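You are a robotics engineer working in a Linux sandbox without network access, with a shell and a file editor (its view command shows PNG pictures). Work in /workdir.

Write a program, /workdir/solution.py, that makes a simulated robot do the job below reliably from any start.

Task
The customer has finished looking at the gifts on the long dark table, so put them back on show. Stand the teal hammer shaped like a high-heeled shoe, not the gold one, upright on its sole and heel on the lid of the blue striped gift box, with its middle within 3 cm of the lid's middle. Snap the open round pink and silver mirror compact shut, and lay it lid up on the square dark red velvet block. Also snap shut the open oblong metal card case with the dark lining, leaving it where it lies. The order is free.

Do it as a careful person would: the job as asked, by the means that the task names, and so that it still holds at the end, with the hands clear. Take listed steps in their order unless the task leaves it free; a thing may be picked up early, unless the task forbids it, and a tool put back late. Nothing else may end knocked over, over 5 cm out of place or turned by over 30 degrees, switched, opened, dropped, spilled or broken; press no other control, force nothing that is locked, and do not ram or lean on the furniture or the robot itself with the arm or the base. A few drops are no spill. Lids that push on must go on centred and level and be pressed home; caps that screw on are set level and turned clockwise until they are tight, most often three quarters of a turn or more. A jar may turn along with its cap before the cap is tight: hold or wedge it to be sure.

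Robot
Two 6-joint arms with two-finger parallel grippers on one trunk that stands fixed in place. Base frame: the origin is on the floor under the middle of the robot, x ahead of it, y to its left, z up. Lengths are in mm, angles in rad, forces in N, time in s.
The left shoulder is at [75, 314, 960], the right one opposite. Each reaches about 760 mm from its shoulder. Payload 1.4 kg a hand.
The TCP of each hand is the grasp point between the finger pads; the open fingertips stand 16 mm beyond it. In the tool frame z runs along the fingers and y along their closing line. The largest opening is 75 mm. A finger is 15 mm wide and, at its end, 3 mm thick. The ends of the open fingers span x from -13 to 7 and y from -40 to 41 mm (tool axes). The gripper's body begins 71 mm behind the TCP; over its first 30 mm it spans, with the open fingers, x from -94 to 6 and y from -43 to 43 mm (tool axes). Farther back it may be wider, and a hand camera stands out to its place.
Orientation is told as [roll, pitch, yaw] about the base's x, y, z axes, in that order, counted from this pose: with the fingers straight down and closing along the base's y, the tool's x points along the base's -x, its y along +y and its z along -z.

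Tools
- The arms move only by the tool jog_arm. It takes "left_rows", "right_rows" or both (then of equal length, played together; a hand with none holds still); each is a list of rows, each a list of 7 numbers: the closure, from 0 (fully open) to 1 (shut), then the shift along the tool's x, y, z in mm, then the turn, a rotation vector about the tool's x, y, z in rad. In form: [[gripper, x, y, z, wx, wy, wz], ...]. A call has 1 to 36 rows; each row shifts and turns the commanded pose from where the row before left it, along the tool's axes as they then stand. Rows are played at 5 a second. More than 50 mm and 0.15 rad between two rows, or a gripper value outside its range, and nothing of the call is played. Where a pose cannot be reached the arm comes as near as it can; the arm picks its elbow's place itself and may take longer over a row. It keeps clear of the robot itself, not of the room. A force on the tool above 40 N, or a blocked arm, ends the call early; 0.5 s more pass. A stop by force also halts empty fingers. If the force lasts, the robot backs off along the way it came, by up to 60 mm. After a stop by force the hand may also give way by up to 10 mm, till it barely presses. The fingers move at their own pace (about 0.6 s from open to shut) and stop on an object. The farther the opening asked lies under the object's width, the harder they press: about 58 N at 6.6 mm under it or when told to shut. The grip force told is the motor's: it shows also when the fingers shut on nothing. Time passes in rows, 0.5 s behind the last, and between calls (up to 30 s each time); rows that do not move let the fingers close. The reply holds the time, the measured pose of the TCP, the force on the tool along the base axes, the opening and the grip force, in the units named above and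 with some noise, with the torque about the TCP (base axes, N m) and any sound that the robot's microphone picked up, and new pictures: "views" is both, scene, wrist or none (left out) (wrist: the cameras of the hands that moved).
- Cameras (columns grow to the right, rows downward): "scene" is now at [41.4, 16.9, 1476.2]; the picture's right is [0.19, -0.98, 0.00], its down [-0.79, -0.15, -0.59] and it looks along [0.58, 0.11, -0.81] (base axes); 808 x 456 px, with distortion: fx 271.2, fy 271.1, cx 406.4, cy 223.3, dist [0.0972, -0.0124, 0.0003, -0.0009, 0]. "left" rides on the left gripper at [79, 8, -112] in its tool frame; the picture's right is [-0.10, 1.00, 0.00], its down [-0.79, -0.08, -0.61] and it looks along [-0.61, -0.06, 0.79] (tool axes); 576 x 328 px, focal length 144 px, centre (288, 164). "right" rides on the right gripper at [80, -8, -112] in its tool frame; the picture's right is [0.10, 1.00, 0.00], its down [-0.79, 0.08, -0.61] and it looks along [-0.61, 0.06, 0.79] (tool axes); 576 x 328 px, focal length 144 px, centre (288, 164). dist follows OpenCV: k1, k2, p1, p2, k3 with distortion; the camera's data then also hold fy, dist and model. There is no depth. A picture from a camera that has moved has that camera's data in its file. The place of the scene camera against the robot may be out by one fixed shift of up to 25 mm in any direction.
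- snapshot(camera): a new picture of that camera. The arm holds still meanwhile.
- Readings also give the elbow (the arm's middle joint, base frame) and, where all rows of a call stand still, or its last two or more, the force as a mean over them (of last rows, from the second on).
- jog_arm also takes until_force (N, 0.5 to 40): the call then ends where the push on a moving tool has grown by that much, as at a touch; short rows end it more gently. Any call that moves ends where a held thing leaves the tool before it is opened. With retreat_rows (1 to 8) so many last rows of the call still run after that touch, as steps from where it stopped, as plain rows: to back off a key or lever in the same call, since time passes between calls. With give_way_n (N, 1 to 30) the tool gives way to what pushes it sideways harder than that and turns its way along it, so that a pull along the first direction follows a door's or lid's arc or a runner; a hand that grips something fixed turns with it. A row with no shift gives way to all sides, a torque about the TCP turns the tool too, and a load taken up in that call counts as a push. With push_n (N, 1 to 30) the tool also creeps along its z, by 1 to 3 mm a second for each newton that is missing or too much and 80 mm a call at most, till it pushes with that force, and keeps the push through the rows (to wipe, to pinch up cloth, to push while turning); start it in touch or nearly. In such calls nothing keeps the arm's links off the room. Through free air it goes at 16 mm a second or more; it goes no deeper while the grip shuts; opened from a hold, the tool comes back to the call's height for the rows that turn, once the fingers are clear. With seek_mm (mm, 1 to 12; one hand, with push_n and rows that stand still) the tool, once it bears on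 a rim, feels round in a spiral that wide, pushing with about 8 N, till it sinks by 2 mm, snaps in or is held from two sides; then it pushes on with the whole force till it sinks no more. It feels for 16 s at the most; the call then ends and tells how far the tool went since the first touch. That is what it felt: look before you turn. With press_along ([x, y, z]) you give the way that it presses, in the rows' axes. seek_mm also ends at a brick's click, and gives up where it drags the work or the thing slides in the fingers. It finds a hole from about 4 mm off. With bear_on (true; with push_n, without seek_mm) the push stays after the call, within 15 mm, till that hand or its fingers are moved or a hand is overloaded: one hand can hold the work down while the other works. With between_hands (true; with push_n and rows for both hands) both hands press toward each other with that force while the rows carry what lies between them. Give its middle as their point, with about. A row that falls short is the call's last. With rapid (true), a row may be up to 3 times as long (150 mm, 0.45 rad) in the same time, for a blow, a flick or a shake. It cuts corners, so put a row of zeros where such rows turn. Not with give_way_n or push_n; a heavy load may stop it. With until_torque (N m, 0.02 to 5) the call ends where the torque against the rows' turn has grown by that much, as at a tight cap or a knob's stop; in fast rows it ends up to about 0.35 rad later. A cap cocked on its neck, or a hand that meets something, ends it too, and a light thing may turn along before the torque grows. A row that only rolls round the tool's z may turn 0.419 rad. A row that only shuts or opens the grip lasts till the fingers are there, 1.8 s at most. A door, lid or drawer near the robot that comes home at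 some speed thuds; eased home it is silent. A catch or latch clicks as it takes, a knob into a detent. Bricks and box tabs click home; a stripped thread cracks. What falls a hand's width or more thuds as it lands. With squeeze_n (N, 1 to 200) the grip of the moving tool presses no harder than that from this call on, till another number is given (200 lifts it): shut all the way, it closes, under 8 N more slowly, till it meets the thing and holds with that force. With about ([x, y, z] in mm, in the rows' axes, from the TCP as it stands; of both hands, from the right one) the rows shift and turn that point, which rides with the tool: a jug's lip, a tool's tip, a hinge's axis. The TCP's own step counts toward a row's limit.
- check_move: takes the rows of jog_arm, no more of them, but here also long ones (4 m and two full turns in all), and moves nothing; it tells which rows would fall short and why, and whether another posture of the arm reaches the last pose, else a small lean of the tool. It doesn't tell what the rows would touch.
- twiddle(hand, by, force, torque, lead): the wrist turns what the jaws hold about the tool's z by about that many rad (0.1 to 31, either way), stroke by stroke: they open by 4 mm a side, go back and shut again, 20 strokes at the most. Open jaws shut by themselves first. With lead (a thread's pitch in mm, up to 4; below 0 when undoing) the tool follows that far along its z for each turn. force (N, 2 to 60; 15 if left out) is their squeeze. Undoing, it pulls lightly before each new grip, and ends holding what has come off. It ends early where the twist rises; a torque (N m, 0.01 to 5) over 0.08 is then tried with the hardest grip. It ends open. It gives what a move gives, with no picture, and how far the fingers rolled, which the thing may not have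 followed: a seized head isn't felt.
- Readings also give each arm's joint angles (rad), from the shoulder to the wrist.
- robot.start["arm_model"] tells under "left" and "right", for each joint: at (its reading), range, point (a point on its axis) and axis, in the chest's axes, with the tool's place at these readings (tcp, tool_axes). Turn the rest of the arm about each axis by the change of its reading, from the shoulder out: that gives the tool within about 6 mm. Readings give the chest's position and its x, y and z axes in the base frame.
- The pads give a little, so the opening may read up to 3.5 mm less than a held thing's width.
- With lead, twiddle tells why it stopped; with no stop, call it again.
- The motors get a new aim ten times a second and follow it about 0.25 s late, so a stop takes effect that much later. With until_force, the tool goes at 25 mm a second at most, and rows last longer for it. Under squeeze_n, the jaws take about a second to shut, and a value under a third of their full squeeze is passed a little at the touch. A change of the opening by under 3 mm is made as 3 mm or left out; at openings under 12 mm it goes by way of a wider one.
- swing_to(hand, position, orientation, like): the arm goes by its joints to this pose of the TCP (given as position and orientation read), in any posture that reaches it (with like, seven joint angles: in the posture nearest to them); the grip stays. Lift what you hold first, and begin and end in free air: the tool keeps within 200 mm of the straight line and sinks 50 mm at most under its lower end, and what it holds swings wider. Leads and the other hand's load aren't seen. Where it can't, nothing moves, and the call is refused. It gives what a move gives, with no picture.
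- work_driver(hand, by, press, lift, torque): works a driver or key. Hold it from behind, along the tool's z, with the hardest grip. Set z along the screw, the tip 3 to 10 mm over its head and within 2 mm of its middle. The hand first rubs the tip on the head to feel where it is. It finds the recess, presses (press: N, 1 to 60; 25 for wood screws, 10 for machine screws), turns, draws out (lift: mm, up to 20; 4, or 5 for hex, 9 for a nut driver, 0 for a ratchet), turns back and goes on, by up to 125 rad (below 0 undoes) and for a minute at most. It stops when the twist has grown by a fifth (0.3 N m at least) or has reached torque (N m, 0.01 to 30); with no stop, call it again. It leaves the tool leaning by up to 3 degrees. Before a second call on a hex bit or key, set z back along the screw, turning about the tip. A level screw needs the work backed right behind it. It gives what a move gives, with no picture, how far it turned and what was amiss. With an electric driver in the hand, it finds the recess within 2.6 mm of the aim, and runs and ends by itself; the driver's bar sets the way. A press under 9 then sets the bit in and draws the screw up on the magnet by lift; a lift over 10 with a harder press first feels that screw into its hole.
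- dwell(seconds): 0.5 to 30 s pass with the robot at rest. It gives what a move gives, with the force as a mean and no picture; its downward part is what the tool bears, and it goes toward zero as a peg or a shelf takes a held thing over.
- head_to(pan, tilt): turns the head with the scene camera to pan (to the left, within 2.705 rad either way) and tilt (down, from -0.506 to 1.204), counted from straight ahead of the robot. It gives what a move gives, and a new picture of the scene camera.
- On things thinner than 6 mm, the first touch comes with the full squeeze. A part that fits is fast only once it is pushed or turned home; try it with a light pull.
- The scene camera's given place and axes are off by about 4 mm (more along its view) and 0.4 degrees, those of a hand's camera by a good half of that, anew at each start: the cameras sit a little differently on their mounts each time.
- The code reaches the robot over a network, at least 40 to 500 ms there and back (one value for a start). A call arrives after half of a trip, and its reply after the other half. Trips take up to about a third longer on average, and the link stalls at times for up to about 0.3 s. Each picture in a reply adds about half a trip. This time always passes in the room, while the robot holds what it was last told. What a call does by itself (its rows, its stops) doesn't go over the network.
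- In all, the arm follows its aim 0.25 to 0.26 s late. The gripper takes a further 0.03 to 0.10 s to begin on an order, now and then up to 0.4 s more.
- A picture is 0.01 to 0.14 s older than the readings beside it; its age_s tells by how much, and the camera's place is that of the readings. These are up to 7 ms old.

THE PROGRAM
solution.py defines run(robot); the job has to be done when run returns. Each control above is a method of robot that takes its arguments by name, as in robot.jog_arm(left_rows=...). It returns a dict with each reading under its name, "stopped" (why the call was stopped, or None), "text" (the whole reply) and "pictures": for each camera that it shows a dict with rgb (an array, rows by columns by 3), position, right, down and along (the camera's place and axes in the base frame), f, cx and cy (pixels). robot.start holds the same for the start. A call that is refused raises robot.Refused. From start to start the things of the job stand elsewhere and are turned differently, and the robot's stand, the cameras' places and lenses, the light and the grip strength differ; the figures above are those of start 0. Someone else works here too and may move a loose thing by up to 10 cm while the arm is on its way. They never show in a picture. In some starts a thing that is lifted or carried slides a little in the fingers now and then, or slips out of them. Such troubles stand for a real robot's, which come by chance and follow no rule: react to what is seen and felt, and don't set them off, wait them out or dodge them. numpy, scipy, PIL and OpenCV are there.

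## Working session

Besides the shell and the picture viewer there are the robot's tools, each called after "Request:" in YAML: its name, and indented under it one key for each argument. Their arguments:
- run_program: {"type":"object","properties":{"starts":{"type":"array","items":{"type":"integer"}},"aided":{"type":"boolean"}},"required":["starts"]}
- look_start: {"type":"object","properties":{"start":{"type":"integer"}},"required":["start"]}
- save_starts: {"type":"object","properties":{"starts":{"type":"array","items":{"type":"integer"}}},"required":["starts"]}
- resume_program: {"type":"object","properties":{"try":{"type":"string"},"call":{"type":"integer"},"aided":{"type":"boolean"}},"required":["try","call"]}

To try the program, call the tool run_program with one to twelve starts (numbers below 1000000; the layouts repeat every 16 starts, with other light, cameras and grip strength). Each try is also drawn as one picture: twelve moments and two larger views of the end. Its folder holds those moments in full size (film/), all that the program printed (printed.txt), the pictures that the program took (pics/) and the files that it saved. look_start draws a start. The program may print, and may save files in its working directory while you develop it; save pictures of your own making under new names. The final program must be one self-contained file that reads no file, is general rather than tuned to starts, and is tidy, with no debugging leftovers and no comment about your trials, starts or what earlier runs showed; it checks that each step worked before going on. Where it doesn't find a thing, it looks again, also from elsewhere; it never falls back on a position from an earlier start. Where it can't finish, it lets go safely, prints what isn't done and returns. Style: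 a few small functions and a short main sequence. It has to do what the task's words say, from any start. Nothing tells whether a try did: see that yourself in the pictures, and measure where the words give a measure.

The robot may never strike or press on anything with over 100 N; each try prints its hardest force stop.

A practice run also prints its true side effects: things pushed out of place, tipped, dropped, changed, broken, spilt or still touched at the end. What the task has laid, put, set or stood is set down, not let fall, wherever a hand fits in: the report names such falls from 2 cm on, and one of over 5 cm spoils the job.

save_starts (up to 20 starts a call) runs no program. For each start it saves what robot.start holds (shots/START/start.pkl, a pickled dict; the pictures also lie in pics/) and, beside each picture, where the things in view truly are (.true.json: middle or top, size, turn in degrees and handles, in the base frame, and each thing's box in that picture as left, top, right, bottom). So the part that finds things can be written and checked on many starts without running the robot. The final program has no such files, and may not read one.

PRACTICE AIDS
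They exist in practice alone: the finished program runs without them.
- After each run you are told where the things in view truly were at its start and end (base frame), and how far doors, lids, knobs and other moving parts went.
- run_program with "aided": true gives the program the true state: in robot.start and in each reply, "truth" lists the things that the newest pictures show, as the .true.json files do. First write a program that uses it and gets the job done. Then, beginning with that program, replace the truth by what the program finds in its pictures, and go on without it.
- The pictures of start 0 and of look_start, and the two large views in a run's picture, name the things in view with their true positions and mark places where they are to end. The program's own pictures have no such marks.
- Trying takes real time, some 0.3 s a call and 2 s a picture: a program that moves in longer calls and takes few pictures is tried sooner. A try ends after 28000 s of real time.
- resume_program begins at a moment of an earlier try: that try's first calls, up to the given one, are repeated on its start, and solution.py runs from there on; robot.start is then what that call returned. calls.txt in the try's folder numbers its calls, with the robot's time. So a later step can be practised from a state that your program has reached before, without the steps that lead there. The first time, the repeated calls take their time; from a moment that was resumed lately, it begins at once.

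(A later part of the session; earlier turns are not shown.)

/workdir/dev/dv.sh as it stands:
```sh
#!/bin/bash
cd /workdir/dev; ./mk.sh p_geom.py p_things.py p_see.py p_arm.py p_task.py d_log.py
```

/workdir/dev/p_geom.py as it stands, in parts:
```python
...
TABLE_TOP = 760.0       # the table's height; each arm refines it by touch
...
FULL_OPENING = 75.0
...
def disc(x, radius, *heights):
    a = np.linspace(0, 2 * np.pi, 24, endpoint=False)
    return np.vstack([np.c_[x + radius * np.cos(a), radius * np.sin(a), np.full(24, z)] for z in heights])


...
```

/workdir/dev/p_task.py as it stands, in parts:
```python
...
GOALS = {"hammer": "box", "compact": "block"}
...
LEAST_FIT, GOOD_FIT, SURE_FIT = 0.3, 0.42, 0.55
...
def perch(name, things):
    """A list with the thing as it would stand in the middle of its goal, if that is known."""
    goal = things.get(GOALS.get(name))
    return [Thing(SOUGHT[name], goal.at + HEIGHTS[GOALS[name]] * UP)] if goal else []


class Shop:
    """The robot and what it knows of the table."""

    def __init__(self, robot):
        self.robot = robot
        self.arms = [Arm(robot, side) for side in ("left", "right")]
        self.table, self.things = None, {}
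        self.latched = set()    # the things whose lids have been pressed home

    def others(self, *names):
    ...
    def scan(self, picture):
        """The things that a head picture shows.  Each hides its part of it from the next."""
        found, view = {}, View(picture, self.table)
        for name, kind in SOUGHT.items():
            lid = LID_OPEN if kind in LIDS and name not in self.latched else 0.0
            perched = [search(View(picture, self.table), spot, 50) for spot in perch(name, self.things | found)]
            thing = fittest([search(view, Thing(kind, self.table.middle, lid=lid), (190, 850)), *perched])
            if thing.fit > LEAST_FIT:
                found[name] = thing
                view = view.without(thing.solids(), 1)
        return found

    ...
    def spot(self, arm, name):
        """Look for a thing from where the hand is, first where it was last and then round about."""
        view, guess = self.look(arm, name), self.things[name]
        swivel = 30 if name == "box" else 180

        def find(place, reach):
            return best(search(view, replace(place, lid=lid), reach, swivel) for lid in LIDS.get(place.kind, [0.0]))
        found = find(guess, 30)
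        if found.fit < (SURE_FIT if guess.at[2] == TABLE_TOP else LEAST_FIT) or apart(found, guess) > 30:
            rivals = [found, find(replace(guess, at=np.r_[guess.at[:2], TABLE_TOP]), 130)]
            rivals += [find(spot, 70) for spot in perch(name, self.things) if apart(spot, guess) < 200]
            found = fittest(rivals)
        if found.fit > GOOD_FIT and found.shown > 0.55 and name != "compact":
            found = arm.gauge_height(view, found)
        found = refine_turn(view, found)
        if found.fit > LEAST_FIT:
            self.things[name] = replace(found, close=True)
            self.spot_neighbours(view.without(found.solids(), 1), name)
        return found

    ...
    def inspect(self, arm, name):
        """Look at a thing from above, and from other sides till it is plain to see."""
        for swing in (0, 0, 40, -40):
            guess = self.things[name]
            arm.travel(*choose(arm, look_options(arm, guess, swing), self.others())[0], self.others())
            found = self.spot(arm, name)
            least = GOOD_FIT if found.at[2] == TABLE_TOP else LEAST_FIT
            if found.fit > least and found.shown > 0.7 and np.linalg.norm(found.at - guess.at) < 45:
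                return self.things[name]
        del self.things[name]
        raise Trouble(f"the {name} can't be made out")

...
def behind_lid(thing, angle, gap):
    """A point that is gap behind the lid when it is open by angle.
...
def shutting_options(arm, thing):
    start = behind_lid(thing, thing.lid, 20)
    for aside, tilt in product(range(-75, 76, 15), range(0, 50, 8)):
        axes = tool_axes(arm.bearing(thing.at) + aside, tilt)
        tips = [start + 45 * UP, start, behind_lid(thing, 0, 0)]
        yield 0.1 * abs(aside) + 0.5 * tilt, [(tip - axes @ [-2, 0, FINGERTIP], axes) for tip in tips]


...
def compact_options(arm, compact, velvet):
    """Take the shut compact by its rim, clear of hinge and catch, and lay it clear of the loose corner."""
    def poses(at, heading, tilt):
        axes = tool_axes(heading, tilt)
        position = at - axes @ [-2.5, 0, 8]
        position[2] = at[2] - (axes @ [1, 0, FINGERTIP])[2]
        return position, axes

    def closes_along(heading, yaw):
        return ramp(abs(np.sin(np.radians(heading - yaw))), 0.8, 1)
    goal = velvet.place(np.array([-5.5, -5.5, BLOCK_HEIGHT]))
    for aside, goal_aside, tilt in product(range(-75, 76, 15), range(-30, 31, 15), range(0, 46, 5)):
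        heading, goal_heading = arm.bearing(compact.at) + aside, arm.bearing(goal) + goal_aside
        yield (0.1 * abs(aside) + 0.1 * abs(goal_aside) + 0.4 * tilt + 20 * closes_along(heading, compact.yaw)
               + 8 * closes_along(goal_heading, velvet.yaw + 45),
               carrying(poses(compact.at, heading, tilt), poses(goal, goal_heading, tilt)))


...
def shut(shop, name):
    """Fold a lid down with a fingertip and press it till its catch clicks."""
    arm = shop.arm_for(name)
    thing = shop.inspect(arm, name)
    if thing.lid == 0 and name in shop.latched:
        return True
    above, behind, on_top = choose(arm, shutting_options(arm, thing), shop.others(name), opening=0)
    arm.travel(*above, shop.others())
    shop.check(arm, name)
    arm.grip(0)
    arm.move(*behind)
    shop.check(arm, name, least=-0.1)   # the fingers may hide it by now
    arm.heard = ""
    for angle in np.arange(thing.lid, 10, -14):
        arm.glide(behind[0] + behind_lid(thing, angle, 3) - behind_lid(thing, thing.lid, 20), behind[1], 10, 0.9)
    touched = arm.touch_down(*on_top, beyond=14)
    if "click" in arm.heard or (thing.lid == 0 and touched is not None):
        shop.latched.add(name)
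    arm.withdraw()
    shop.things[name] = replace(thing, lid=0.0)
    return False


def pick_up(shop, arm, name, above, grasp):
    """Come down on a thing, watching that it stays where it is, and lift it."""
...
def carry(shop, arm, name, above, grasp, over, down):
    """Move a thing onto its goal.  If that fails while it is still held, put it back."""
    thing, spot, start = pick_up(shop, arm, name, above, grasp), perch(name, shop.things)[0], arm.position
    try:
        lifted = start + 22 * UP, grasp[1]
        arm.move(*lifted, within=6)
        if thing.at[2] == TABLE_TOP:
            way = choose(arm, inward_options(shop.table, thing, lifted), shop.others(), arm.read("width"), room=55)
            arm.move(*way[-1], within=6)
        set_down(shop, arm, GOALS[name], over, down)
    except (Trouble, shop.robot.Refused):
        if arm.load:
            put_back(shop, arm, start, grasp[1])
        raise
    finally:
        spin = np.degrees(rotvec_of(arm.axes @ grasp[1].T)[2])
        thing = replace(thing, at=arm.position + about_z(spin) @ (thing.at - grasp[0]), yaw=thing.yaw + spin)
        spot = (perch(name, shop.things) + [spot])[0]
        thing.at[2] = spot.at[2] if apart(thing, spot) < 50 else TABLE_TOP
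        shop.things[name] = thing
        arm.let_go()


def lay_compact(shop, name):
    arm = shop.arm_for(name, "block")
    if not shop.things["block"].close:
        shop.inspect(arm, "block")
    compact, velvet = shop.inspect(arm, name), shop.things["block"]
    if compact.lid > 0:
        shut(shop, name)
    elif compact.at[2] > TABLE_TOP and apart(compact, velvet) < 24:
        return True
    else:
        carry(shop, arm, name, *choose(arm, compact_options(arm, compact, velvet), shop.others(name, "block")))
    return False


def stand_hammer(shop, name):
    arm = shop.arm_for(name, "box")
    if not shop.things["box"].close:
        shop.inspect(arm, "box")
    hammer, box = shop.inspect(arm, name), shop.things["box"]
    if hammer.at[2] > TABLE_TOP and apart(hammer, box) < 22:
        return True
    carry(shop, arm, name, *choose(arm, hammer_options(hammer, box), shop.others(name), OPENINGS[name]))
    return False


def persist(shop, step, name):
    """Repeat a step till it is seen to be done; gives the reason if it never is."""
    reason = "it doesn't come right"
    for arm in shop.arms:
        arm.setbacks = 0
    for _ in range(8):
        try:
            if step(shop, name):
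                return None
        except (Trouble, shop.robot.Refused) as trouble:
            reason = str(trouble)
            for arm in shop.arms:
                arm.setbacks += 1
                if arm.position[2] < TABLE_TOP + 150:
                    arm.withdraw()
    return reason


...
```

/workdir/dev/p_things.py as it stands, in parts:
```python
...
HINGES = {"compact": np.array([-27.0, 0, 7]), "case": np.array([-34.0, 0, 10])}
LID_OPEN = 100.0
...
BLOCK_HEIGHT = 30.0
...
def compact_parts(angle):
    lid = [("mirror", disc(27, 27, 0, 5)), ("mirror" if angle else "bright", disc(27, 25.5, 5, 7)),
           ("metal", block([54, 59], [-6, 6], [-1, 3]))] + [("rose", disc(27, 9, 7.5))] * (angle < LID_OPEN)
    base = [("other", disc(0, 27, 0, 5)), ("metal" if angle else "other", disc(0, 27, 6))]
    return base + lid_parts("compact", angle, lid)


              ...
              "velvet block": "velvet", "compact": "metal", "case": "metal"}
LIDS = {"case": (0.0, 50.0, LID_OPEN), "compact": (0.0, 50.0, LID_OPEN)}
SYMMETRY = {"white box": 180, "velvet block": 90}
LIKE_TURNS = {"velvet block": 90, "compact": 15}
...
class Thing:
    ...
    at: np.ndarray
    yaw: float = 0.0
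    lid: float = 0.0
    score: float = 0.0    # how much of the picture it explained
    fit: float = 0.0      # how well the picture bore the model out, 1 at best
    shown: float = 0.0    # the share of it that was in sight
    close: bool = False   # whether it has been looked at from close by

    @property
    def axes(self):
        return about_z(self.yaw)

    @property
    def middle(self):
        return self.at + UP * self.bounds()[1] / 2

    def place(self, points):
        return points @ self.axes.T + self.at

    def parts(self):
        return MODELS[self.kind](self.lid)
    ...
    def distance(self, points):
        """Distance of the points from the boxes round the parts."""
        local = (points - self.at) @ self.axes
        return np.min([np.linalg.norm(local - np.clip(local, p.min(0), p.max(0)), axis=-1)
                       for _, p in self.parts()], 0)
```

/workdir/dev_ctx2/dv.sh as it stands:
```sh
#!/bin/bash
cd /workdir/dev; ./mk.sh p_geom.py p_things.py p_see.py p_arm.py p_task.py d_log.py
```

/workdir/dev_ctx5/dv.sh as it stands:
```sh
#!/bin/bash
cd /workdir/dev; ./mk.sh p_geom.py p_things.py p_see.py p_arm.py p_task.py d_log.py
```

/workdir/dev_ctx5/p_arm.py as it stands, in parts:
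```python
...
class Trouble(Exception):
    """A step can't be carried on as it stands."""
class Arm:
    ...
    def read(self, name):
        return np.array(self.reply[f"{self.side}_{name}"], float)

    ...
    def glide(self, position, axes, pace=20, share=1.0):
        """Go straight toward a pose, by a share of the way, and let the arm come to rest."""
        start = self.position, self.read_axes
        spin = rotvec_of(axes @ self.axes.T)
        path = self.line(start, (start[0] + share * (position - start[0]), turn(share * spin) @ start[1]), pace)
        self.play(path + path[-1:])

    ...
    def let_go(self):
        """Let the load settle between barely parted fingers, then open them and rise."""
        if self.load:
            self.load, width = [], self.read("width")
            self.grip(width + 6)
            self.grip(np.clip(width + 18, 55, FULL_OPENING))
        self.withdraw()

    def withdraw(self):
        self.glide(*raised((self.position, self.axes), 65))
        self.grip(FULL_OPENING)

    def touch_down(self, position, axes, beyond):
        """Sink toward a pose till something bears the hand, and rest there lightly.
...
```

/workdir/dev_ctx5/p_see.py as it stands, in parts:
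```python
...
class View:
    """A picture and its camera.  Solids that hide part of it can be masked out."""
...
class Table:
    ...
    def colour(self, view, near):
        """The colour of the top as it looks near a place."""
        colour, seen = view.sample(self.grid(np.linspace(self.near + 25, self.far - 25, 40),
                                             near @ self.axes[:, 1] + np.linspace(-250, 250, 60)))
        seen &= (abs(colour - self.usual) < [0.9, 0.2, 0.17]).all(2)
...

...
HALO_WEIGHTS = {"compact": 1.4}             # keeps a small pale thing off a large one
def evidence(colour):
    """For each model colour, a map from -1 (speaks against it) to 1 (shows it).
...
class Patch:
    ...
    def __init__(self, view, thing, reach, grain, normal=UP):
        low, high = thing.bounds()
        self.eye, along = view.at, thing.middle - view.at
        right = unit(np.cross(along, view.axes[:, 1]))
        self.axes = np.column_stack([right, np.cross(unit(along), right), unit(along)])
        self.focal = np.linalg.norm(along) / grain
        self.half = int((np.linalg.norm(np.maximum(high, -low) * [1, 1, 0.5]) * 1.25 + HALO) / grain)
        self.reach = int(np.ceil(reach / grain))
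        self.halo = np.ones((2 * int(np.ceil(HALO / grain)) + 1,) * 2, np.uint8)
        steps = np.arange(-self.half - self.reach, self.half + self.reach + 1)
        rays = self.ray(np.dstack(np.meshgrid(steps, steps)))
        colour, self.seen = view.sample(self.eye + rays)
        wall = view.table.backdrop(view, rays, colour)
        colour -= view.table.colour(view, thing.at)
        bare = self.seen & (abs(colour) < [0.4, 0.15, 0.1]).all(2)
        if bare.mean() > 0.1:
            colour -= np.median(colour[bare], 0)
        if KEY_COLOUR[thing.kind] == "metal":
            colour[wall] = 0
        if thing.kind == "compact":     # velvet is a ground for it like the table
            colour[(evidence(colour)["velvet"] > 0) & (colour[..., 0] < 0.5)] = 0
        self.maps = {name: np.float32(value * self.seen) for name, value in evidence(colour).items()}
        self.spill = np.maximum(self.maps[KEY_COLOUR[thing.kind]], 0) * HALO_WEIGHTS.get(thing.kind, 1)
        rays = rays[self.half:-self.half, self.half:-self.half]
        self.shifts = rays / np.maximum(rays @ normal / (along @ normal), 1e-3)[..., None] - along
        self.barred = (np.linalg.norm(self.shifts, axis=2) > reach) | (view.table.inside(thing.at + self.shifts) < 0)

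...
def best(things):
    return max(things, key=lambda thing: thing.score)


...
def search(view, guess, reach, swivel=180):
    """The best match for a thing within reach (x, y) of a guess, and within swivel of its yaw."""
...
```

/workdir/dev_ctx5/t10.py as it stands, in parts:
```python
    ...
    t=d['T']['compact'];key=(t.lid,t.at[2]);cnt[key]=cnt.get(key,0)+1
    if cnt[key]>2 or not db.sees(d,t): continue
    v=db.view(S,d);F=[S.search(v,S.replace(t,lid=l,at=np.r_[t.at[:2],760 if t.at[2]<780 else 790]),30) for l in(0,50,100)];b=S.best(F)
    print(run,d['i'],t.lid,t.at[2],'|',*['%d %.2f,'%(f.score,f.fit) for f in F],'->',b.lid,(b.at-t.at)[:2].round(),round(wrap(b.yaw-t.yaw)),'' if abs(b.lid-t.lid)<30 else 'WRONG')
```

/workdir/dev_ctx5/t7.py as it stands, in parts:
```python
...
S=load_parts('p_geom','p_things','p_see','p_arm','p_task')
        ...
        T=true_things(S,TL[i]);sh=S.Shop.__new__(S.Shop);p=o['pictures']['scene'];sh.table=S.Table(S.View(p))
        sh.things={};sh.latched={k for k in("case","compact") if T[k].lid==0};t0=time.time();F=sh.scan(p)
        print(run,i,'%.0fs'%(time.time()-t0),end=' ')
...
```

View /workdir/v/a.png

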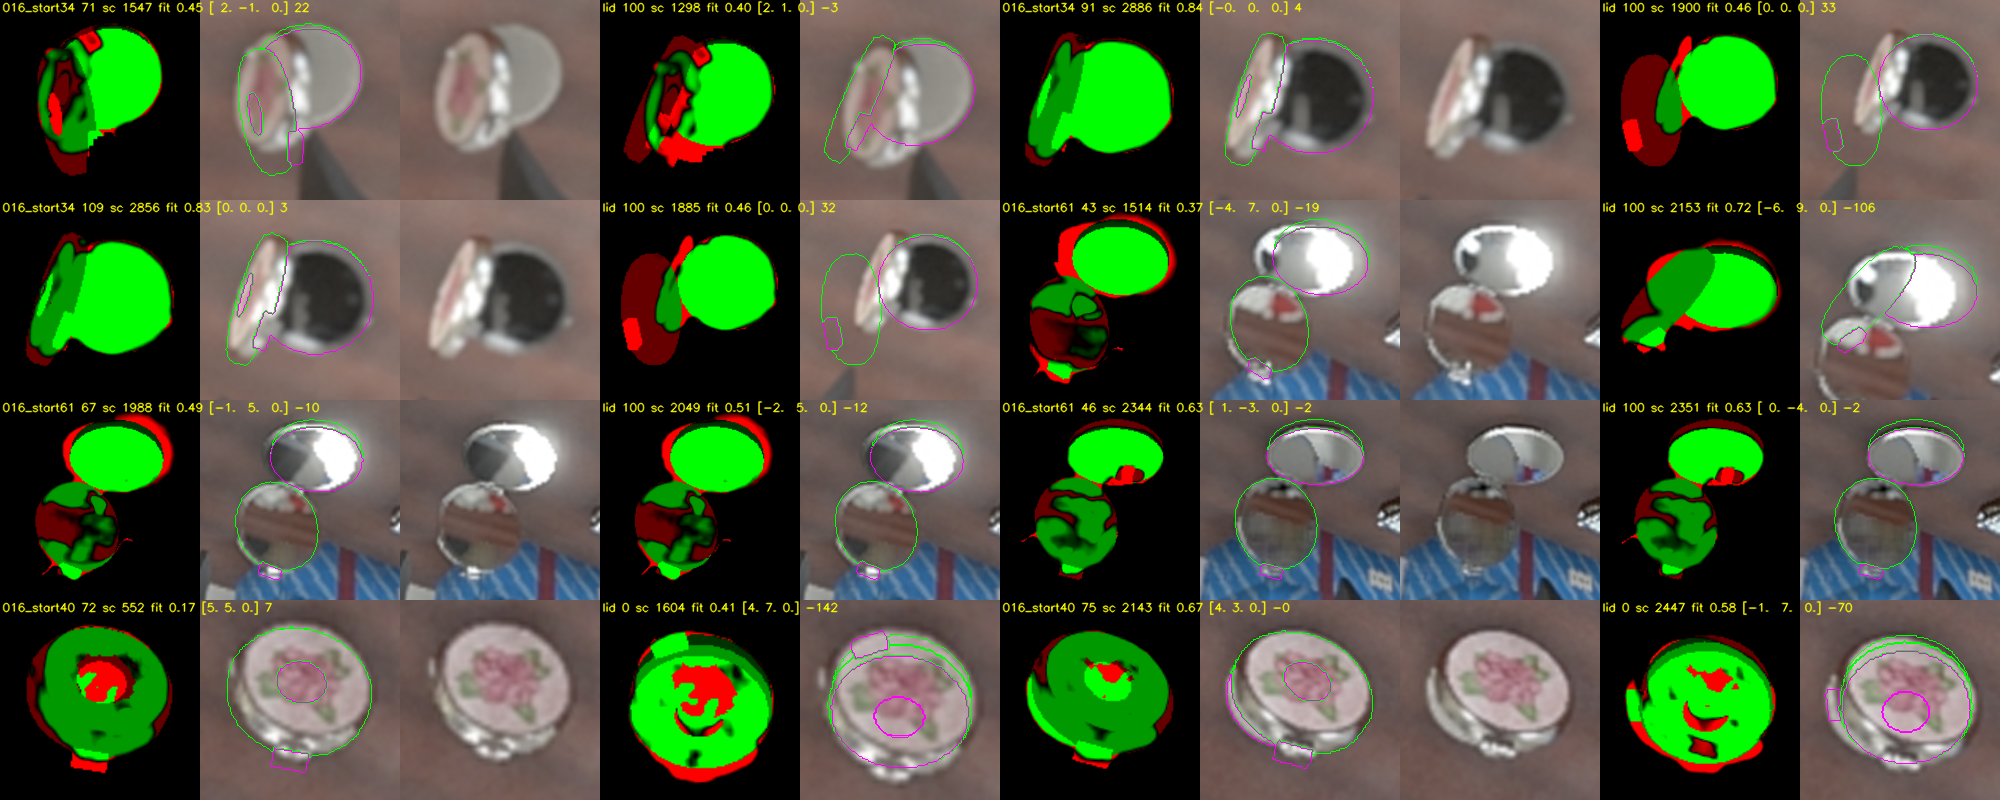

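```bash
cd /workdir/dev && python3 - <<'E'
def edit(p,*pairs):
    s=open(p).read()
    for old,new in pairs:
        assert s.count(old)==1,(old,s.count(old));s=s.replace(old,new)
    open(p,'w').write(s)
edit('p_see.py',
('''        if thing.kind == "compact":     # velvet is a ground for it like the table
            colour[(evidence(colour)["velvet"] > 0) & (colour[..., 0] < 0.5)] = 0
''',''),
(''' * HALO_WEIGHTS.get(thing.kind, 1)
''',''' * HALO_WEIGHTS.get(thing.kind, 1)
        if thing.perched:
            self.spill *= self.maps["velvet"] < 0
'''))
edit('p_things.py',
('''("mirror" if angle else "bright", disc(27, 25.5, 5, 7))''','''("bright" if angle < 60 else "mirror", disc(27, 25.5, 5, 7))'''),
('''LIDS = {"case": (0.0, 50.0, LID_OPEN), "compact": (0.0, 50.0, LID_OPEN)}
''','''LID_ANGLES = (0.0, 35.0, 55.0, 72.0, 86.0, LID_OPEN)
'''),
('''    def place(self, points):''','''    @property
    def perched(self):
        return self.at[2] > TABLE_TOP

    def place(self, points):'''))
edit('p_arm.py',
('''np.clip(width + 18, 55, FULL_OPENING)''','''np.clip(width + 9, 55, FULL_OPENING)'''))
edit('p_task.py',
('''        self.latched = set()    # the things whose lids have been pressed home
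''','''        self.pressed = dict.fromkeys(HINGES, 0.0)   # for each lid; at 1 it is taken as latched
'''),
('''            lid = LID_OPEN if kind in LIDS and name not in self.latched else 0.0
''','''            lid = LID_OPEN if self.pressed.get(name, 1) < 1 else 0.0
'''),
('''            return best(search(view, replace(place, lid=lid), reach, swivel) for lid in LIDS.get(place.kind, [0.0]))
''','''            lids = LID_ANGLES if name in HINGES and not place.perched else [0.0]
            thing = best(search(view, replace(place, lid=lid), reach, swivel) for lid in lids)
            return thing if borne(name, thing, self.things) else replace(thing, fit=0.0)
'''),
('''(SURE_FIT if guess.at[2] == TABLE_TOP else LEAST_FIT)''','''(LEAST_FIT if guess.perched else SURE_FIT)'''),
('''            least = GOOD_FIT if found.at[2] == TABLE_TOP else LEAST_FIT
''','''            least = LEAST_FIT if found.perched else GOOD_FIT
'''),
('''        for swing in (0, 0, 40, -40):
''','''        for swing in np.roll((0, 0, -40, 40), arm.setbacks):
'''),
('''class Shop:''','''def borne(name, thing, things):
    """Whether a thing is on the table or has its goal under it."""
    goal = things.get(GOALS.get(name))
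    return not (thing.perched and goal and goal.distance(thing.at) > 8)


class Shop:'''),
('''            perched = [search(View(picture, self.table), spot, 50) for spot in perch(name, self.things | found)]
''','''            perched = [search(View(picture, self.table), spot, 50) for spot in perch(name, self.things | found)]
            perched = [thing for thing in perched if borne(name, thing, self.things | found)]
'''),
('''    start = behind_lid(thing, thing.lid, 20)
''','''    start = behind_lid(thing, LID_OPEN, 20)
'''),
('''    if thing.lid == 0 and name in shop.latched:
        return True
''','''    if thing.lid > 0:
        shop.pressed[name] = 0
    elif shop.pressed[name] >= 1:
        return True
'''),
('''    arm.heard = ""
    for angle in np.arange(thing.lid, 10, -14):
        arm.glide(behind[0] + behind_lid(thing, angle, 3) - behind_lid(thing, thing.lid, 20), behind[1], 10, 0.9)
    touched = arm.touch_down(*on_top, beyond=14)
    if "click" in arm.heard or (thing.lid == 0 and touched is not None):
        shop.latched.add(name)
    arm.withdraw()
    shop.things[name] = replace(thing, lid=0.0)
    return False
''','''    arm.heard = ""
    for angle in np.arange(LID_OPEN, 10, -14):
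        arm.glide(behind[0] + behind_lid(thing, angle, 3) - behind_lid(thing, LID_OPEN, 20), behind[1], 10, 0.9)
    touched = arm.touch_down(*on_top, beyond=14)
    if "click" not in arm.heard:
        if thing.lid == 0 and touched is not None:
            shop.pressed[name] += 0.5   # a lid that stays down when pressed twice has latched unheard
        raise Trouble("the catch doesn't click")
    shop.pressed[name], shop.things[name] = 1, replace(thing, lid=0.0)
    arm.withdraw()
    return False
'''),
('''        if thing.at[2] == TABLE_TOP:
            way''','''        if not thing.perched:
            way'''),
('''    elif compact.at[2] > TABLE_TOP and''','''    elif compact.perched and'''),
('''    if hammer.at[2] > TABLE_TOP and''','''    if hammer.perched and'''),
('''               + 8 * closes_along(goal_heading''','''               + 16 * closes_along(goal_heading'''),
('''np.array([-5.5, -5.5, BLOCK_HEIGHT])''','''np.array([-6, -6, BLOCK_HEIGHT])'''),
('''    for _ in range(8):
        try:''','''    for _ in range(10):
        try:'''),
)
s=open('t10.py').read().replace("for l in(0,50,100)","for l in S.LID_ANGLES").replace("if cnt[key]>2 or","if cnt[key]>3 or t.at[2]>770 or");open('t10.py','w').write(s)
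s=open('t7.py').read().replace('sh.latched={k for k in("case","compact") if T[k].lid==0}','sh.pressed={k:T[k].lid==0 for k in("case","compact")}');open('t7.py','w').write(s)
E
export OMP_NUM_THREADS=1; (python3 t10.py '016*' > /tmp/a1.txt &  python3 t10.py '015*' '012*' > /tmp/a2.txt; wait); cat /tmp/a1.txt /tmp/a2.txt | awk '{n++; t=$3; for(i=1;i<=NF;i++) if($i=="->") l=$(i+1); if (l!=t || $NF>15 && t>0 || $NF<-15 && t>0) print} END{print n}' | cut -c1-150
```

```text
016_start34 71 77 760.0 | -171 -0.04, 537 0.14, 1230 0.38, 1666 0.55, 1885 0.54, 1358 0.42, -> 86.0 [1. 0.] 12 
016_start34 136 91 760.0 | -2413 -0.54, -384 -0.10, 1164 0.31, 1847 0.56, 2728 0.82, 2579 0.68, -> 86.0 [-0. -1.] 7 
016_start40 72 71 760.0 | 2767 0.71, 2897 0.60, 2778 0.58, 1834 0.56, 1384 0.47, 1511 0.63, -> 35.0 [-3.  4.] 12 WRONG
016_start40 75 71 760.0 | 2739 0.65, 2911 0.61, 3172 0.69, 2628 0.81, 2224 0.74, 1990 0.69, -> 55.0 [0. 2.] -1 
016_start40 98 88 760.0 | 1233 0.29, 1180 0.31, 1389 0.41, 1393 0.44, 1691 0.56, 2257 0.77, -> 100.0 [4. 6.] -7 
016_start61 43 100 760.0 | 799 0.22, 1645 0.51, 1272 0.39, 1615 0.50, 1703 0.56, 2152 0.72, -> 100.0 [-6.  9.] -106 
012_start23 40 100 760.0 | 223 0.05, 939 0.25, 1982 0.60, 3096 0.83, 2651 0.65, 3023 0.69, -> 72.0 [ 4. -1.] -1 
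108
```

```bash
cd /workdir/dev && ./dv.sh
```

```text
1132 ../solution.py
```

Request:
run_program:
  starts: [47,34,40,61,48,49,50,52,53,54,55,56]
  aided: true

```text
start 47: the program ran to its end; ended at 384 s after 169 calls; force stops 0; side effects: none; picture: runs/017_start47/film.png
truly, at the start (base frame, mm): shoe hammer middle [454.0, 485.0, 798.0], turned 0.0 degrees; stock box lid middle [540.0, 201.0, 823.0], turned -90.0 degrees; pink mirror compact lid middle [441.0, 35.0, 793.0], turned to 100.1 degrees (shut 0.0, open 115.0); mirror compact middle [465.0, 10.0, 763.0], turned 44.0 degrees; velvet plinth middle [627.0, 36.0, 775.0], turned 40.0 degrees; teal card case lid middle [380.0, 244.0, 803.0], turned to 100.0 degrees (shut 0.0, open 115.0); shoe hammer middle [505.0, 571.0, 798.0], turned 0.0 degrees; card case middle [380.0, 201.0, 765.0], turned -90.0 degrees; order pad middle [420.0, 776.0, 766.0], turned -86.0 degrees; stock box middle [540.0, 201.0, 794.0], turned -90.0 degrees; velvet corner middle [631.0, 79.0, 791.0], turned to 14.0 degrees (shut 0.0, open 26.0)
truly, at the end (base frame, mm): shoe hammer middle [549.0, 192.0, 871.0], turned -60.0 degrees; stock box lid middle [541.0, 200.0, 823.0], turned -90.0 degrees; pink mirror compact lid middle [628.0, 31.0, 800.0], turned to -0.0 degrees (shut 0.0, open 115.0); mirror compact middle [627.0, 31.0, 793.0], turned 67.0 degrees; velvet plinth middle [627.0, 36.0, 775.0], turned 40.0 degrees; teal card case lid middle [380.0, 201.0, 773.0], turned to -0.0 degrees (shut 0.0, open 115.0); shoe hammer middle [505.0, 571.0, 798.0], turned 0.0 degrees; order pad middle [420.0, 776.0, 766.0], turned -86.0 degrees; stock box lid middle [500.0, -476.0, 815.0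], turned -89.0 degrees; stock box middle [500.0, -476.0, 790.0], turned -89.0 degrees
truly, parts that move: pink mirror compact lid turns from 0 (shut) to 115 (open) degrees: 100.1 at the start, -0 to 100.1 on the way, -0 at the end; teal card case lid turns from 0 (shut) to 115 (open) degrees: 100 at the start, -0 to 100 on the way, -0 at the end; velvet corner turns from 0 (shut) to 26 (open) degrees: 14 at the start, 14 to 14 on the way, 14 at the end; brass tack slides from 0 (shut) to 9 (open) mm: 0 at the start, 0 to 0 on the way, 0 at the end

start 34: the program ran to its end; ended at 332 s after 163 calls; force stops 0; side effects: none; picture: runs/017_start34/film.png
truly, at the start (base frame, mm): shoe hammer middle [572.0, 263.0, 798.0], turned 0.0 degrees; stock box lid middle [612.0, 80.0, 823.0], turned -90.0 degrees; pink mirror compact lid middle [396.0, -294.0, 793.0], turned to 100.1 degrees (shut 0.0, open 115.0); mirror compact middle [426.0, -276.0, 763.0], turned 120.0 degrees; velvet plinth middle [593.0, -186.0, 775.0], turned 154.0 degrees; teal card case lid middle [452.0, 123.0, 803.0], turned to 100.0 degrees (shut 0.0, open 115.0); velvet corner middle [552.0, -200.0, 791.0], turned to 14.0 degrees (shut 0.0, open 26.0); shoe hammer middle [577.0, 450.0, 798.0], turned 0.0 degrees; order pad middle [420.0, 726.0, 766.0], turned -86.0 degrees; stock box lid middle [500.0, -526.0, 815.0], turned -89.0 degrees; card case middle [452.0, 80.0, 765.0], turned -90.0 degrees; stock box middle [500.0, -526.0, 790.0], turned -89.0 degrees
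truly, at the end (base frame, mm): shoe hammer middle [624.0, 72.0, 871.0], turned -55.0 degrees; stock box lid middle [612.0, 80.0, 823.0], turned -90.0 degrees; pink mirror compact lid middle [606.0, -180.0, 800.0], turned to -0.0 degrees (shut 0.0, open 115.0); mirror compact middle [606.0, -180.0, 793.0], turned 129.0 degrees; velvet plinth middle [593.0, -186.0, 775.0], turned 154.0 degrees; teal card case lid middle [452.0, 80.0, 773.0], turned to -0.0 degrees (shut 0.0, open 115.0); order pad middle [420.0, 726.0, 766.0], turned -86.0 degrees; stock box lid middle [500.0, -526.0, 815.0], turned -89.0 degrees; stock box middle [500.0, -526.0, 790.0], turned -89.0 degrees
truly, parts that move: pink mirror compact lid turns from 0 (shut) to 115 (open) degrees: 100.1 at the start, -0 to 100.1 on the way, -0 at the end; teal card case lid turns from 0 (shut) to 115 (open) degrees: 100 at the start, -0 to 100 on the way, -0 at the end; velvet corner turns from 0 (shut) to 26 (open) degrees: 14 at the start, 13.9 to 14 on the way, 13.9 at the end; brass tack slides from 0 (shut) to 9 (open) mm: 0 at the start, 0 to 0 on the way, 0 at the end

start 40: the program ran to its end; ended at 382 s after 165 calls; force stops 0; side effects: none; picture: runs/017_start40/film.png
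truly, at the start (base frame, mm): shoe hammer middle [435.0, 381.0, 798.0], turned 0.0 degrees; stock box lid middle [540.0, 220.0, 823.0], turned -90.0 degrees; pink mirror compact lid middle [443.0, -171.0, 793.0], turned to 100.1 degrees (shut 0.0, open 115.0); mirror compact middle [436.0, -137.0, 763.0], turned -168.0 degrees; velvet plinth middle [409.0, 28.0, 775.0], turned -63.0 degrees; teal card case lid middle [380.0, 263.0, 803.0], turned to 100.0 degrees (shut 0.0, open 115.0); velvet corner middle [450.0, 14.0, 791.0], turned to 14.0 degrees (shut 0.0, open 26.0); shoe hammer middle [505.0, 590.0, 798.0], turned 0.0 degrees; card case middle [380.0, 220.0, 765.0], turned -90.0 degrees; order pad middle [420.0, 776.0, 766.0], turned -86.0 degrees; stock box middle [540.0, 220.0, 794.0], turned -90.0 degrees
truly, at the end (base frame, mm): shoe hammer middle [544.0, 215.0, 871.0], turned -66.0 degrees; stock box lid middle [540.0, 219.0, 823.0], turned -90.0 degrees; pink mirror compact lid middle [404.0, 34.0, 800.0], turned to -0.0 degrees (shut 0.0, open 115.0); mirror compact middle [404.0, 34.0, 793.0], turned 170.0 degrees; velvet plinth middle [409.0, 28.0, 775.0], turned -63.0 degrees; teal card case lid middle [380.0, 219.0, 773.0], turned to -0.0 degrees (shut 0.0, open 115.0); shoe hammer middle [505.0, 590.0, 798.0], turned 0.0 degrees; order pad middle [420.0, 776.0, 766.0], turned -86.0 degrees; stock box lid middle [500.0, -476.0, 815.0], turned -89.0 degrees; stock box middle [500.0, -476.0, 790.0], turned -89.0 degrees
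truly, parts that move: pink mirror compact lid turns from 0 (shut) to 115 (open) degrees: 100.1 at the start, -0 to 100.1 on the way, -0 at the end; teal card case lid turns from 0 (shut) to 115 (open) degrees: 100 at the start, -0 to 100 on the way, -0 at the end; velvet corner turns from 0 (shut) to 26 (open) degrees: 14 at the start, 14 to 14 on the way, 14 at the end; brass tack slides from 0 (shut) to 9 (open) mm: 0 at the start, 0 to 0 on the way, 0 at the end

start 61: the program ran to its end; ended at 502 s after 257 calls; force stops 0; side effects: none; picture: runs/017_start61/film.png
truly, at the start (base frame, mm): shoe hammer middle [573.0, 205.0, 798.0], turned 0.0 degrees; stock box lid middle [723.0, 80.0, 823.0], turned -90.0 degrees; pink mirror compact lid middle [629.0, -27.0, 793.0], turned to 100.1 degrees (shut 0.0, open 115.0); mirror compact middle [594.0, -30.0, 763.0], turned -85.0 degrees; velvet plinth middle [698.0, -154.0, 775.0], turned 101.0 degrees; teal card case lid middle [563.0, 123.0, 803.0], turned to 100.0 degrees (shut 0.0, open 115.0); card case middle [563.0, 80.0, 765.0], turned -90.0 degrees; order pad middle [520.0, 726.0, 766.0], turned -86.0 degrees; shoe hammer middle [688.0, 450.0, 798.0], turned 0.0 degrees
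truly, at the end (base frame, mm): shoe hammer middle [732.0, 76.0, 871.0], turned -46.0 degrees; stock box lid middle [723.0, 80.0, 823.0], turned -90.0 degrees; pink mirror compact lid middle [709.0, -163.0, 800.0], turned to -0.0 degrees (shut 0.0, open 115.0); mirror compact middle [710.0, -163.0, 793.0], turned -73.0 degrees; velvet plinth middle [698.0, -154.0, 775.0], turned 101.0 degrees; teal card case lid middle [566.0, 77.0, 773.0], turned to -0.0 degrees (shut 0.0, open 115.0)
truly, parts that move: pink mirror compact lid turns from 0 (shut) to 115 (open) degrees: 100.1 at the start, -0 to 100.1 on the way, -0 at the end; teal card case lid turns from 0 (shut) to 115 (open) degrees: 100 at the start, -0 to 100 on the way, -0 at the end; velvet corner turns from 0 (shut) to 26 (open) degrees: 14 at the start, 13.9 to 14 on the way, 13.9 at the end; brass tack slides from 0 (shut) to 9 (open) mm: 0 at the start, 0 to 0 on the way, 0 at the end

start 48: the program ran to its end; ended at 371 s after 173 calls; force stops 0; side effects: none; picture: runs/017_start48/film.png
truly, at the start (base frame, mm): shoe hammer middle [522.0, 503.0, 798.0], turned 0.0 degrees; stock box lid middle [540.0, 202.0, 823.0], turned -90.0 degrees; pink mirror compact lid middle [453.0, -72.0, 793.0], turned to 100.1 degrees (shut 0.0, open 115.0); mirror compact middle [442.0, -105.0, 763.0], turned -19.0 degrees; velvet plinth middle [601.0, -16.0, 775.0], turned -152.0 degrees; teal card case lid middle [380.0, 245.0, 803.0], turned to 100.0 degrees (shut 0.0, open 115.0); card case middle [380.0, 202.0, 765.0], turned -90.0 degrees; stock box middle [540.0, 202.0, 794.0], turned -90.0 degrees; velvet corner middle [589.0, -58.0, 791.0], turned to 14.0 degrees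 (shut 0.0, open 26.0); shoe hammer middle [505.0, 572.0, 798.0], turned 0.0 degrees
truly, at the end (base frame, mm): shoe hammer middle [545.0, 196.0, 871.0], turned -66.0 degrees; stock box lid middle [540.0, 202.0, 823.0], turned -90.0 degrees; pink mirror compact lid middle [606.0, -7.0, 800.0], turned to -0.0 degrees (shut 0.0, open 115.0); mirror compact middle [606.0, -6.0, 793.0], turned -15.0 degrees; velvet plinth middle [601.0, -16.0, 775.0], turned -152.0 degrees; teal card case lid middle [380.0, 201.0, 773.0], turned to -0.0 degrees (shut 0.0, open 115.0); shoe hammer middle [505.0, 572.0, 798.0], turned 0.0 degrees; order pad middle [420.0, 726.0, 766.0], turned -86.0 degrees; stock box lid middle [500.0, -526.0, 815.0], turned -89.0 degrees; stock box middle [500.0, -526.0, 790.0], turned -89.0 degrees
truly, parts that move: pink mirror compact lid turns from 0 (shut) to 115 (open) degrees: 100.1 at the start, -0 to 100.1 on the way, -0 at the end; teal card case lid turns from 0 (shut) to 115 (open) degrees: 100 at the start, -0 to 100 on the way, -0 at the end; velvet corner turns from 0 (shut) to 26 (open) degrees: 14 at the start, 14 to 14 on the way, 14 at the end; brass tack slides from 0 (shut) to 9 (open) mm: 0 at the start, 0 to 0 on the way, 0 at the end

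start 49: the program ran to its end; ended at 323 s after 172 calls; force stops 0; side effects: none; picture: runs/017_start49/film.png
truly, at the start (base frame, mm): shoe hammer middle [414.0, 474.0, 798.0], turned 0.0 degrees; stock box lid middle [540.0, 183.0, 823.0], turned -90.0 degrees; pink mirror compact lid middle [438.0, -18.0, 793.0], turned to 100.1 degrees (shut 0.0, open 115.0); mirror compact middle [429.0, -52.0, 763.0], turned -14.0 degrees; velvet plinth middle [541.0, -115.0, 775.0], turned -160.0 degrees; teal card case lid middle [380.0, 226.0, 803.0], turned to 100.0 degrees (shut 0.0, open 115.0); card case middle [380.0, 183.0, 765.0], turned -90.0 degrees; stock box middle [540.0, 183.0, 794.0], turned -90.0 degrees; velvet corner middle [523.0, -155.0, 791.0], turned to 14.0 degrees (shut 0.0, open 26.0); shoe hammer middle [505.0, 553.0, 798.0], turned 0.0 degrees
truly, at the end (base frame, mm): shoe hammer middle [545.0, 172.0, 871.0], turned -61.0 degrees; stock box lid middle [541.0, 183.0, 823.0], turned -90.0 degrees; pink mirror compact lid middle [540.0, -106.0, 800.0], turned to -0.0 degrees (shut 0.0, open 115.0); mirror compact middle [541.0, -106.0, 793.0], turned -24.0 degrees; velvet plinth middle [541.0, -115.0, 775.0], turned -160.0 degrees; teal card case lid middle [380.0, 183.0, 773.0], turned to -0.0 degrees (shut 0.0, open 115.0); order pad middle [420.0, 726.0, 766.0], turned -86.0 degrees; shoe hammer middle [505.0, 553.0, 798.0], turned 0.0 degrees; stock box lid middle [500.0, -526.0, 815.0], turned -89.0 degrees; stock box middle [500.0, -526.0, 790.0], turned -89.0 degrees
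truly, parts that move: pink mirror compact lid turns from 0 (shut) to 115 (open) degrees: 100.1 at the start, -0 to 100.1 on the way, -0 at the end; teal card case lid turns from 0 (shut) to 115 (open) degrees: 100 at the start, -0 to 100 on the way, -0 at the end; velvet corner turns from 0 (shut) to 26 (open) degrees: 14 at the start, 14 to 14 on the way, 14 at the end; brass tack slides from 0 (shut) to 9 (open) mm: 0 at the start, 0 to 0 on the way, 0 at the end

start 50: the program ran to its end; ended at 320 s after 170 calls; force stops 0; side effects: none; picture: runs/017_start50/film.png
truly, at the start (base frame, mm): shoe hammer middle [572.0, 263.0, 798.0], turned 0.0 degrees; stock box lid middle [612.0, 80.0, 823.0], turned -90.0 degrees; pink mirror compact lid middle [396.0, -294.0, 793.0], turned to 100.1 degrees (shut 0.0, open 115.0); mirror compact middle [426.0, -276.0, 763.0], turned 120.0 degrees; velvet plinth middle [593.0, -186.0, 775.0], turned 154.0 degrees; teal card case lid middle [452.0, 123.0, 803.0], turned to 100.0 degrees (shut 0.0, open 115.0); velvet corner middle [552.0, -200.0, 791.0], turned to 14.0 degrees (shut 0.0, open 26.0); shoe hammer middle [577.0, 450.0, 798.0], turned 0.0 degrees; order pad middle [420.0, 726.0, 766.0], turned -86.0 degrees; card case middle [452.0, 80.0, 765.0], turned -90.0 degrees; stock box lid middle [500.0, -526.0, 815.0], turned -89.0 degrees; stock box middle [500.0, -526.0, 790.0], turned -89.0 degrees
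truly, at the end (base frame, mm): shoe hammer middle [623.0, 70.0, 871.0], turned -55.0 degrees; stock box lid middle [612.0, 80.0, 823.0], turned -90.0 degrees; pink mirror compact lid middle [608.0, -180.0, 800.0], turned to -0.0 degrees (shut 0.0, open 115.0); mirror compact middle [607.0, -180.0, 793.0], turned 130.0 degrees; velvet plinth middle [593.0, -186.0, 775.0], turned 154.0 degrees; teal card case lid middle [452.0, 79.0, 773.0], turned to -0.0 degrees (shut 0.0, open 115.0); order pad middle [420.0, 726.0, 766.0], turned -86.0 degrees; stock box lid middle [500.0, -526.0, 815.0], turned -89.0 degrees; stock box middle [500.0, -526.0, 790.0], turned -89.0 degrees
truly, parts that move: pink mirror compact lid turns from 0 (shut) to 115 (open) degrees: 100.1 at the start, -0 to 100.1 on the way, -0 at the end; teal card case lid turns from 0 (shut) to 115 (open) degrees: 100 at the start, -0 to 100 on the way, -0 at the end; velvet corner turns from 0 (shut) to 26 (open) degrees: 14 at the start, 14 to 14 on the way, 14 at the end; brass tack slides from 0 (shut) to 9 (open) mm: 0 at the start, 0 to 0 on the way, 0 at the end

start 52: the program ran to its end; ended at 356 s after 172 calls; force stops 0; side effects: none; picture: runs/017_start52/film.png
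truly, at the start (base frame, mm): shoe hammer middle [688.0, 261.0, 798.0], turned 0.0 degrees; stock box lid middle [660.0, 80.0, 823.0], turned -90.0 degrees; pink mirror compact lid middle [431.0, -142.0, 793.0], turned to 100.1 degrees (shut 0.0, open 115.0); mirror compact middle [421.0, -109.0, 763.0], turned -163.0 degrees; velvet plinth middle [639.0, -123.0, 775.0], turned 58.0 degrees; teal card case lid middle [500.0, 123.0, 803.0], turned to 100.0 degrees (shut 0.0, open 115.0); card case middle [500.0, 80.0, 765.0], turned -90.0 degrees; shoe hammer middle [625.0, 450.0, 798.0], turned 0.0 degrees; order pad middle [470.0, 726.0, 766.0], turned -86.0 degrees; velvet corner middle [629.0, -81.0, 791.0], turned to 14.0 degrees (shut 0.0, open 26.0)
truly, at the end (base frame, mm): shoe hammer middle [665.0, 77.0, 871.0], turned -56.0 degrees; stock box lid middle [660.0, 80.0, 823.0], turned -90.0 degrees; pink mirror compact lid middle [640.0, -133.0, 800.0], turned to -0.0 degrees (shut 0.0, open 115.0); mirror compact middle [640.0, -133.0, 793.0], turned -179.0 degrees; velvet plinth middle [639.0, -123.0, 775.0], turned 58.0 degrees; teal card case lid middle [500.0, 79.0, 773.0], turned to -0.0 degrees (shut 0.0, open 115.0); order pad middle [470.0, 726.0, 766.0], turned -86.0 degrees; stock box lid middle [550.0, -526.0, 815.0], turned -89.0 degrees
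truly, parts that move: pink mirror compact lid turns from 0 (shut) to 115 (open) degrees: 100.1 at the start, -0 to 100.1 on the way, -0 at the end; teal card case lid turns from 0 (shut) to 115 (open) degrees: 100 at the start, -0 to 100 on the way, -0 at the end; velvet corner turns from 0 (shut) to 26 (open) degrees: 14 at the start, 13.9 to 14 on the way, 13.9 at the end

start 53: the program ran to its end; ended at 319 s after 170 calls; force stops 0; side effects: none; picture: runs/017_start53/film.png
truly, at the start (base frame, mm): shoe hammer middle [586.0, 410.0, 798.0], turned 0.0 degrees; stock box lid middle [640.0, 162.0, 823.0], turned -90.0 degrees; pink mirror compact lid middle [490.0, -167.0, 793.0], turned to 100.1 degrees (shut 0.0, open 115.0); mirror compact middle [485.0, -201.0, 763.0], turned -9.0 degrees; velvet plinth middle [670.0, -131.0, 775.0], turned 95.0 degrees; teal card case lid middle [480.0, 205.0, 803.0], turned to 100.0 degrees (shut 0.0, open 115.0); shoe hammer middle [605.0, 532.0, 798.0], turned 0.0 degrees; card case middle [480.0, 162.0, 765.0], turned -90.0 degrees; order pad middle [520.0, 726.0, 766.0], turned -86.0 degrees; velvet corner middle [636.0, -103.0, 791.0], turned to 14.0 degrees (shut 0.0, open 26.0)
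truly, at the end (base frame, mm): shoe hammer middle [650.0, 151.0, 871.0], turned -55.0 degrees; stock box lid middle [640.0, 162.0, 823.0], turned -90.0 degrees; pink mirror compact lid middle [674.0, -137.0, 800.0], turned to -0.0 degrees (shut 0.0, open 115.0); mirror compact middle [674.0, -137.0, 793.0], turned -31.0 degrees; velvet plinth middle [670.0, -131.0, 775.0], turned 95.0 degrees; teal card case lid middle [481.0, 160.0, 773.0], turned to -0.0 degrees (shut 0.0, open 115.0)
truly, parts that move: pink mirror compact lid turns from 0 (shut) to 115 (open) degrees: 100.1 at the start, -0 to 100.1 on the way, -0 at the end; teal card case lid turns from 0 (shut) to 115 (open) degrees: 100 at the start, -0 to 100 on the way, -0 at the end; velvet corner turns from 0 (shut) to 26 (open) degrees: 14 at the start, 14 to 14 on the way, 14 at the end; brass tack slides from 0 (shut) to 9 (open) mm: 0 at the start, 0 to 0 on the way, 0 at the end

start 54: the program ran to its end; ended at 402 s after 178 calls; force stops 0; side effects: none; picture: runs/017_start54/film.png
truly, at the start (base frame, mm): shoe hammer middle [457.0, 230.0, 798.0], turned 0.0 degrees; stock box lid middle [627.0, 80.0, 823.0], turned -90.0 degrees; pink mirror compact lid middle [552.0, -77.0, 793.0], turned to 100.1 degrees (shut 0.0, open 115.0); mirror compact middle [527.0, -101.0, 763.0], turned -46.0 degrees; velvet plinth middle [648.0, -266.0, 775.0], turned -18.0 degrees; teal card case lid middle [467.0, 123.0, 803.0], turned to 100.0 degrees (shut 0.0, open 115.0); shoe hammer middle [592.0, 450.0, 798.0], turned 0.0 degrees; card case middle [467.0, 80.0, 765.0], turned -90.0 degrees; order pad middle [470.0, 726.0, 766.0], turned -86.0 degrees; velvet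 corner middle [687.0, -247.0, 791.0], turned to 14.0 degrees (shut 0.0, open 26.0)
truly, at the end (base frame, mm): shoe hammer middle [633.0, 74.0, 871.0], turned -55.0 degrees; stock box lid middle [627.0, 80.0, 823.0], turned -90.0 degrees; pink mirror compact lid middle [640.0, -273.0, 800.0], turned to -0.0 degrees (shut 0.0, open 115.0); mirror compact middle [640.0, -273.0, 793.0], turned -66.0 degrees; velvet plinth middle [648.0, -266.0, 775.0], turned -18.0 degrees; teal card case lid middle [467.0, 79.0, 773.0], turned to -0.0 degrees (shut 0.0, open 115.0); order pad middle [470.0, 726.0, 766.0], turned -86.0 degrees; stock box lid middle [550.0, -526.0, 815.0], turned -89.0 degrees
truly, parts that move: pink mirror compact lid turns from 0 (shut) to 115 (open) degrees: 100.1 at the start, -0 to 100.1 on the way, -0 at the end; teal card case lid turns from 0 (shut) to 115 (open) degrees: 100 at the start, -0 to 100 on the way, -0 at the end; velvet corner turns from 0 (shut) to 26 (open) degrees: 14 at the start, 13.9 to 14 on the way, 13.9 at the end; brass tack slides from 0 (shut) to 9 (open) mm: 0 at the start, 0 to 0 on the way, 0 at the end

start 55: the program ran to its end; ended at 437 s after 211 calls; force stops 0; side effects: none; picture: runs/017_start55/film.png
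truly, at the start (base frame, mm): shoe hammer middle [594.0, 478.0, 798.0], turned 0.0 degrees; stock box lid middle [590.0, 202.0, 823.0], turned -90.0 degrees; pink mirror compact lid middle [465.0, -21.0, 793.0], turned to 100.1 degrees (shut 0.0, open 115.0); mirror compact middle [434.0, -4.0, 763.0], turned -119.0 degrees; velvet plinth middle [684.0, -126.0, 775.0], turned -169.0 degrees; teal card case lid middle [430.0, 245.0, 803.0], turned to 100.0 degrees (shut 0.0, open 115.0); shoe hammer middle [555.0, 572.0, 798.0], turned 0.0 degrees; card case middle [430.0, 202.0, 765.0], turned -90.0 degrees; order pad middle [470.0, 776.0, 766.0], turned -86.0 degrees; stock box middle [590.0, 202.0, 794.0], turned -90.0 degrees
truly, at the end (base frame, mm): shoe hammer middle [599.0, 195.0, 871.0], turned -56.0 degrees; stock box lid middle [590.0, 202.0, 823.0], turned -90.0 degrees; pink mirror compact lid middle [693.0, -120.0, 800.0], turned to -0.0 degrees (shut 0.0, open 115.0); velvet plinth middle [684.0, -126.0, 775.0], turned -169.0 degrees; teal card case lid middle [430.0, 200.0, 773.0], turned to -0.0 degrees (shut 0.0, open 115.0); shoe hammer middle [555.0, 572.0, 798.0], turned 0.0 degrees; order pad middle [470.0, 776.0, 766.0], turned -86.0 degrees
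truly, parts that move: pink mirror compact lid turns from 0 (shut) to 115 (open) degrees: 100.1 at the start, -0 to 100.1 on the way, -0 at the end; teal card case lid turns from 0 (shut) to 115 (open) degrees: 100 at the start, -0 to 100 on the way, -0 at the end; velvet corner turns from 0 (shut) to 26 (open) degrees: 14 at the start, 14 to 14 on the way, 14 at the end; brass tack slides from 0 (shut) to 9 (open) mm: 0 at the start, 0 to 0 on the way, 0 at the end

start 56: the program ran to its end; ended at 363 s after 169 calls; force stops 0; side effects: none; picture: runs/017_start56/film.png
truly, at the start (base frame, mm): shoe hammer middle [435.0, 381.0, 798.0], turned 0.0 degrees; stock box lid middle [540.0, 220.0, 823.0], turned -90.0 degrees; pink mirror compact lid middle [443.0, -171.0, 793.0], turned to 100.1 degrees (shut 0.0, open 115.0); mirror compact middle [436.0, -137.0, 763.0], turned -168.0 degrees; velvet plinth middle [409.0, 28.0, 775.0], turned -63.0 degrees; teal card case lid middle [380.0, 263.0, 803.0], turned to 100.0 degrees (shut 0.0, open 115.0); card case middle [380.0, 220.0, 765.0], turned -90.0 degrees; velvet corner middle [450.0, 14.0, 791.0], turned to 14.0 degrees (shut 0.0, open 26.0); stock box middle [540.0, 220.0, 794.0], turned -90.0 degrees
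truly, at the end (base frame, mm): shoe hammer middle [543.0, 218.0, 871.0], turned -65.0 degrees; stock box lid middle [541.0, 220.0, 823.0], turned -90.0 degrees; pink mirror compact lid middle [404.0, 36.0, 800.0], turned to -0.0 degrees (shut 0.0, open 115.0); mirror compact middle [404.0, 35.0, 793.0], turned 169.0 degrees; velvet plinth middle [409.0, 28.0, 775.0], turned -63.0 degrees; teal card case lid middle [380.0, 219.0, 773.0], turned to -0.0 degrees (shut 0.0, open 115.0); shoe hammer middle [505.0, 590.0, 798.0], turned 0.0 degrees; order pad middle [420.0, 776.0, 766.0], turned -86.0 degrees; stock box lid middle [500.0, -476.0, 815.0], turned -89.0 degrees; stock box middle [500.0, -476.0, 790.0], turned -89.0 degrees
truly, parts that move: pink mirror compact lid turns from 0 (shut) to 115 (open) degrees: 100.1 at the start, -0 to 100.1 on the way, -0 at the end; teal card case lid turns from 0 (shut) to 115 (open) degrees: 100 at the start, -0 to 100 on the way, -0 at the end; velvet corner turns from 0 (shut) to 26 (open) degrees: 14 at the start, 13.9 to 14 on the way, 13.9 at the end; brass tack slides from 0 (shut) to 9 (open) mm: 0 at the start, 0 to 0 on the way, 0 at the end
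```

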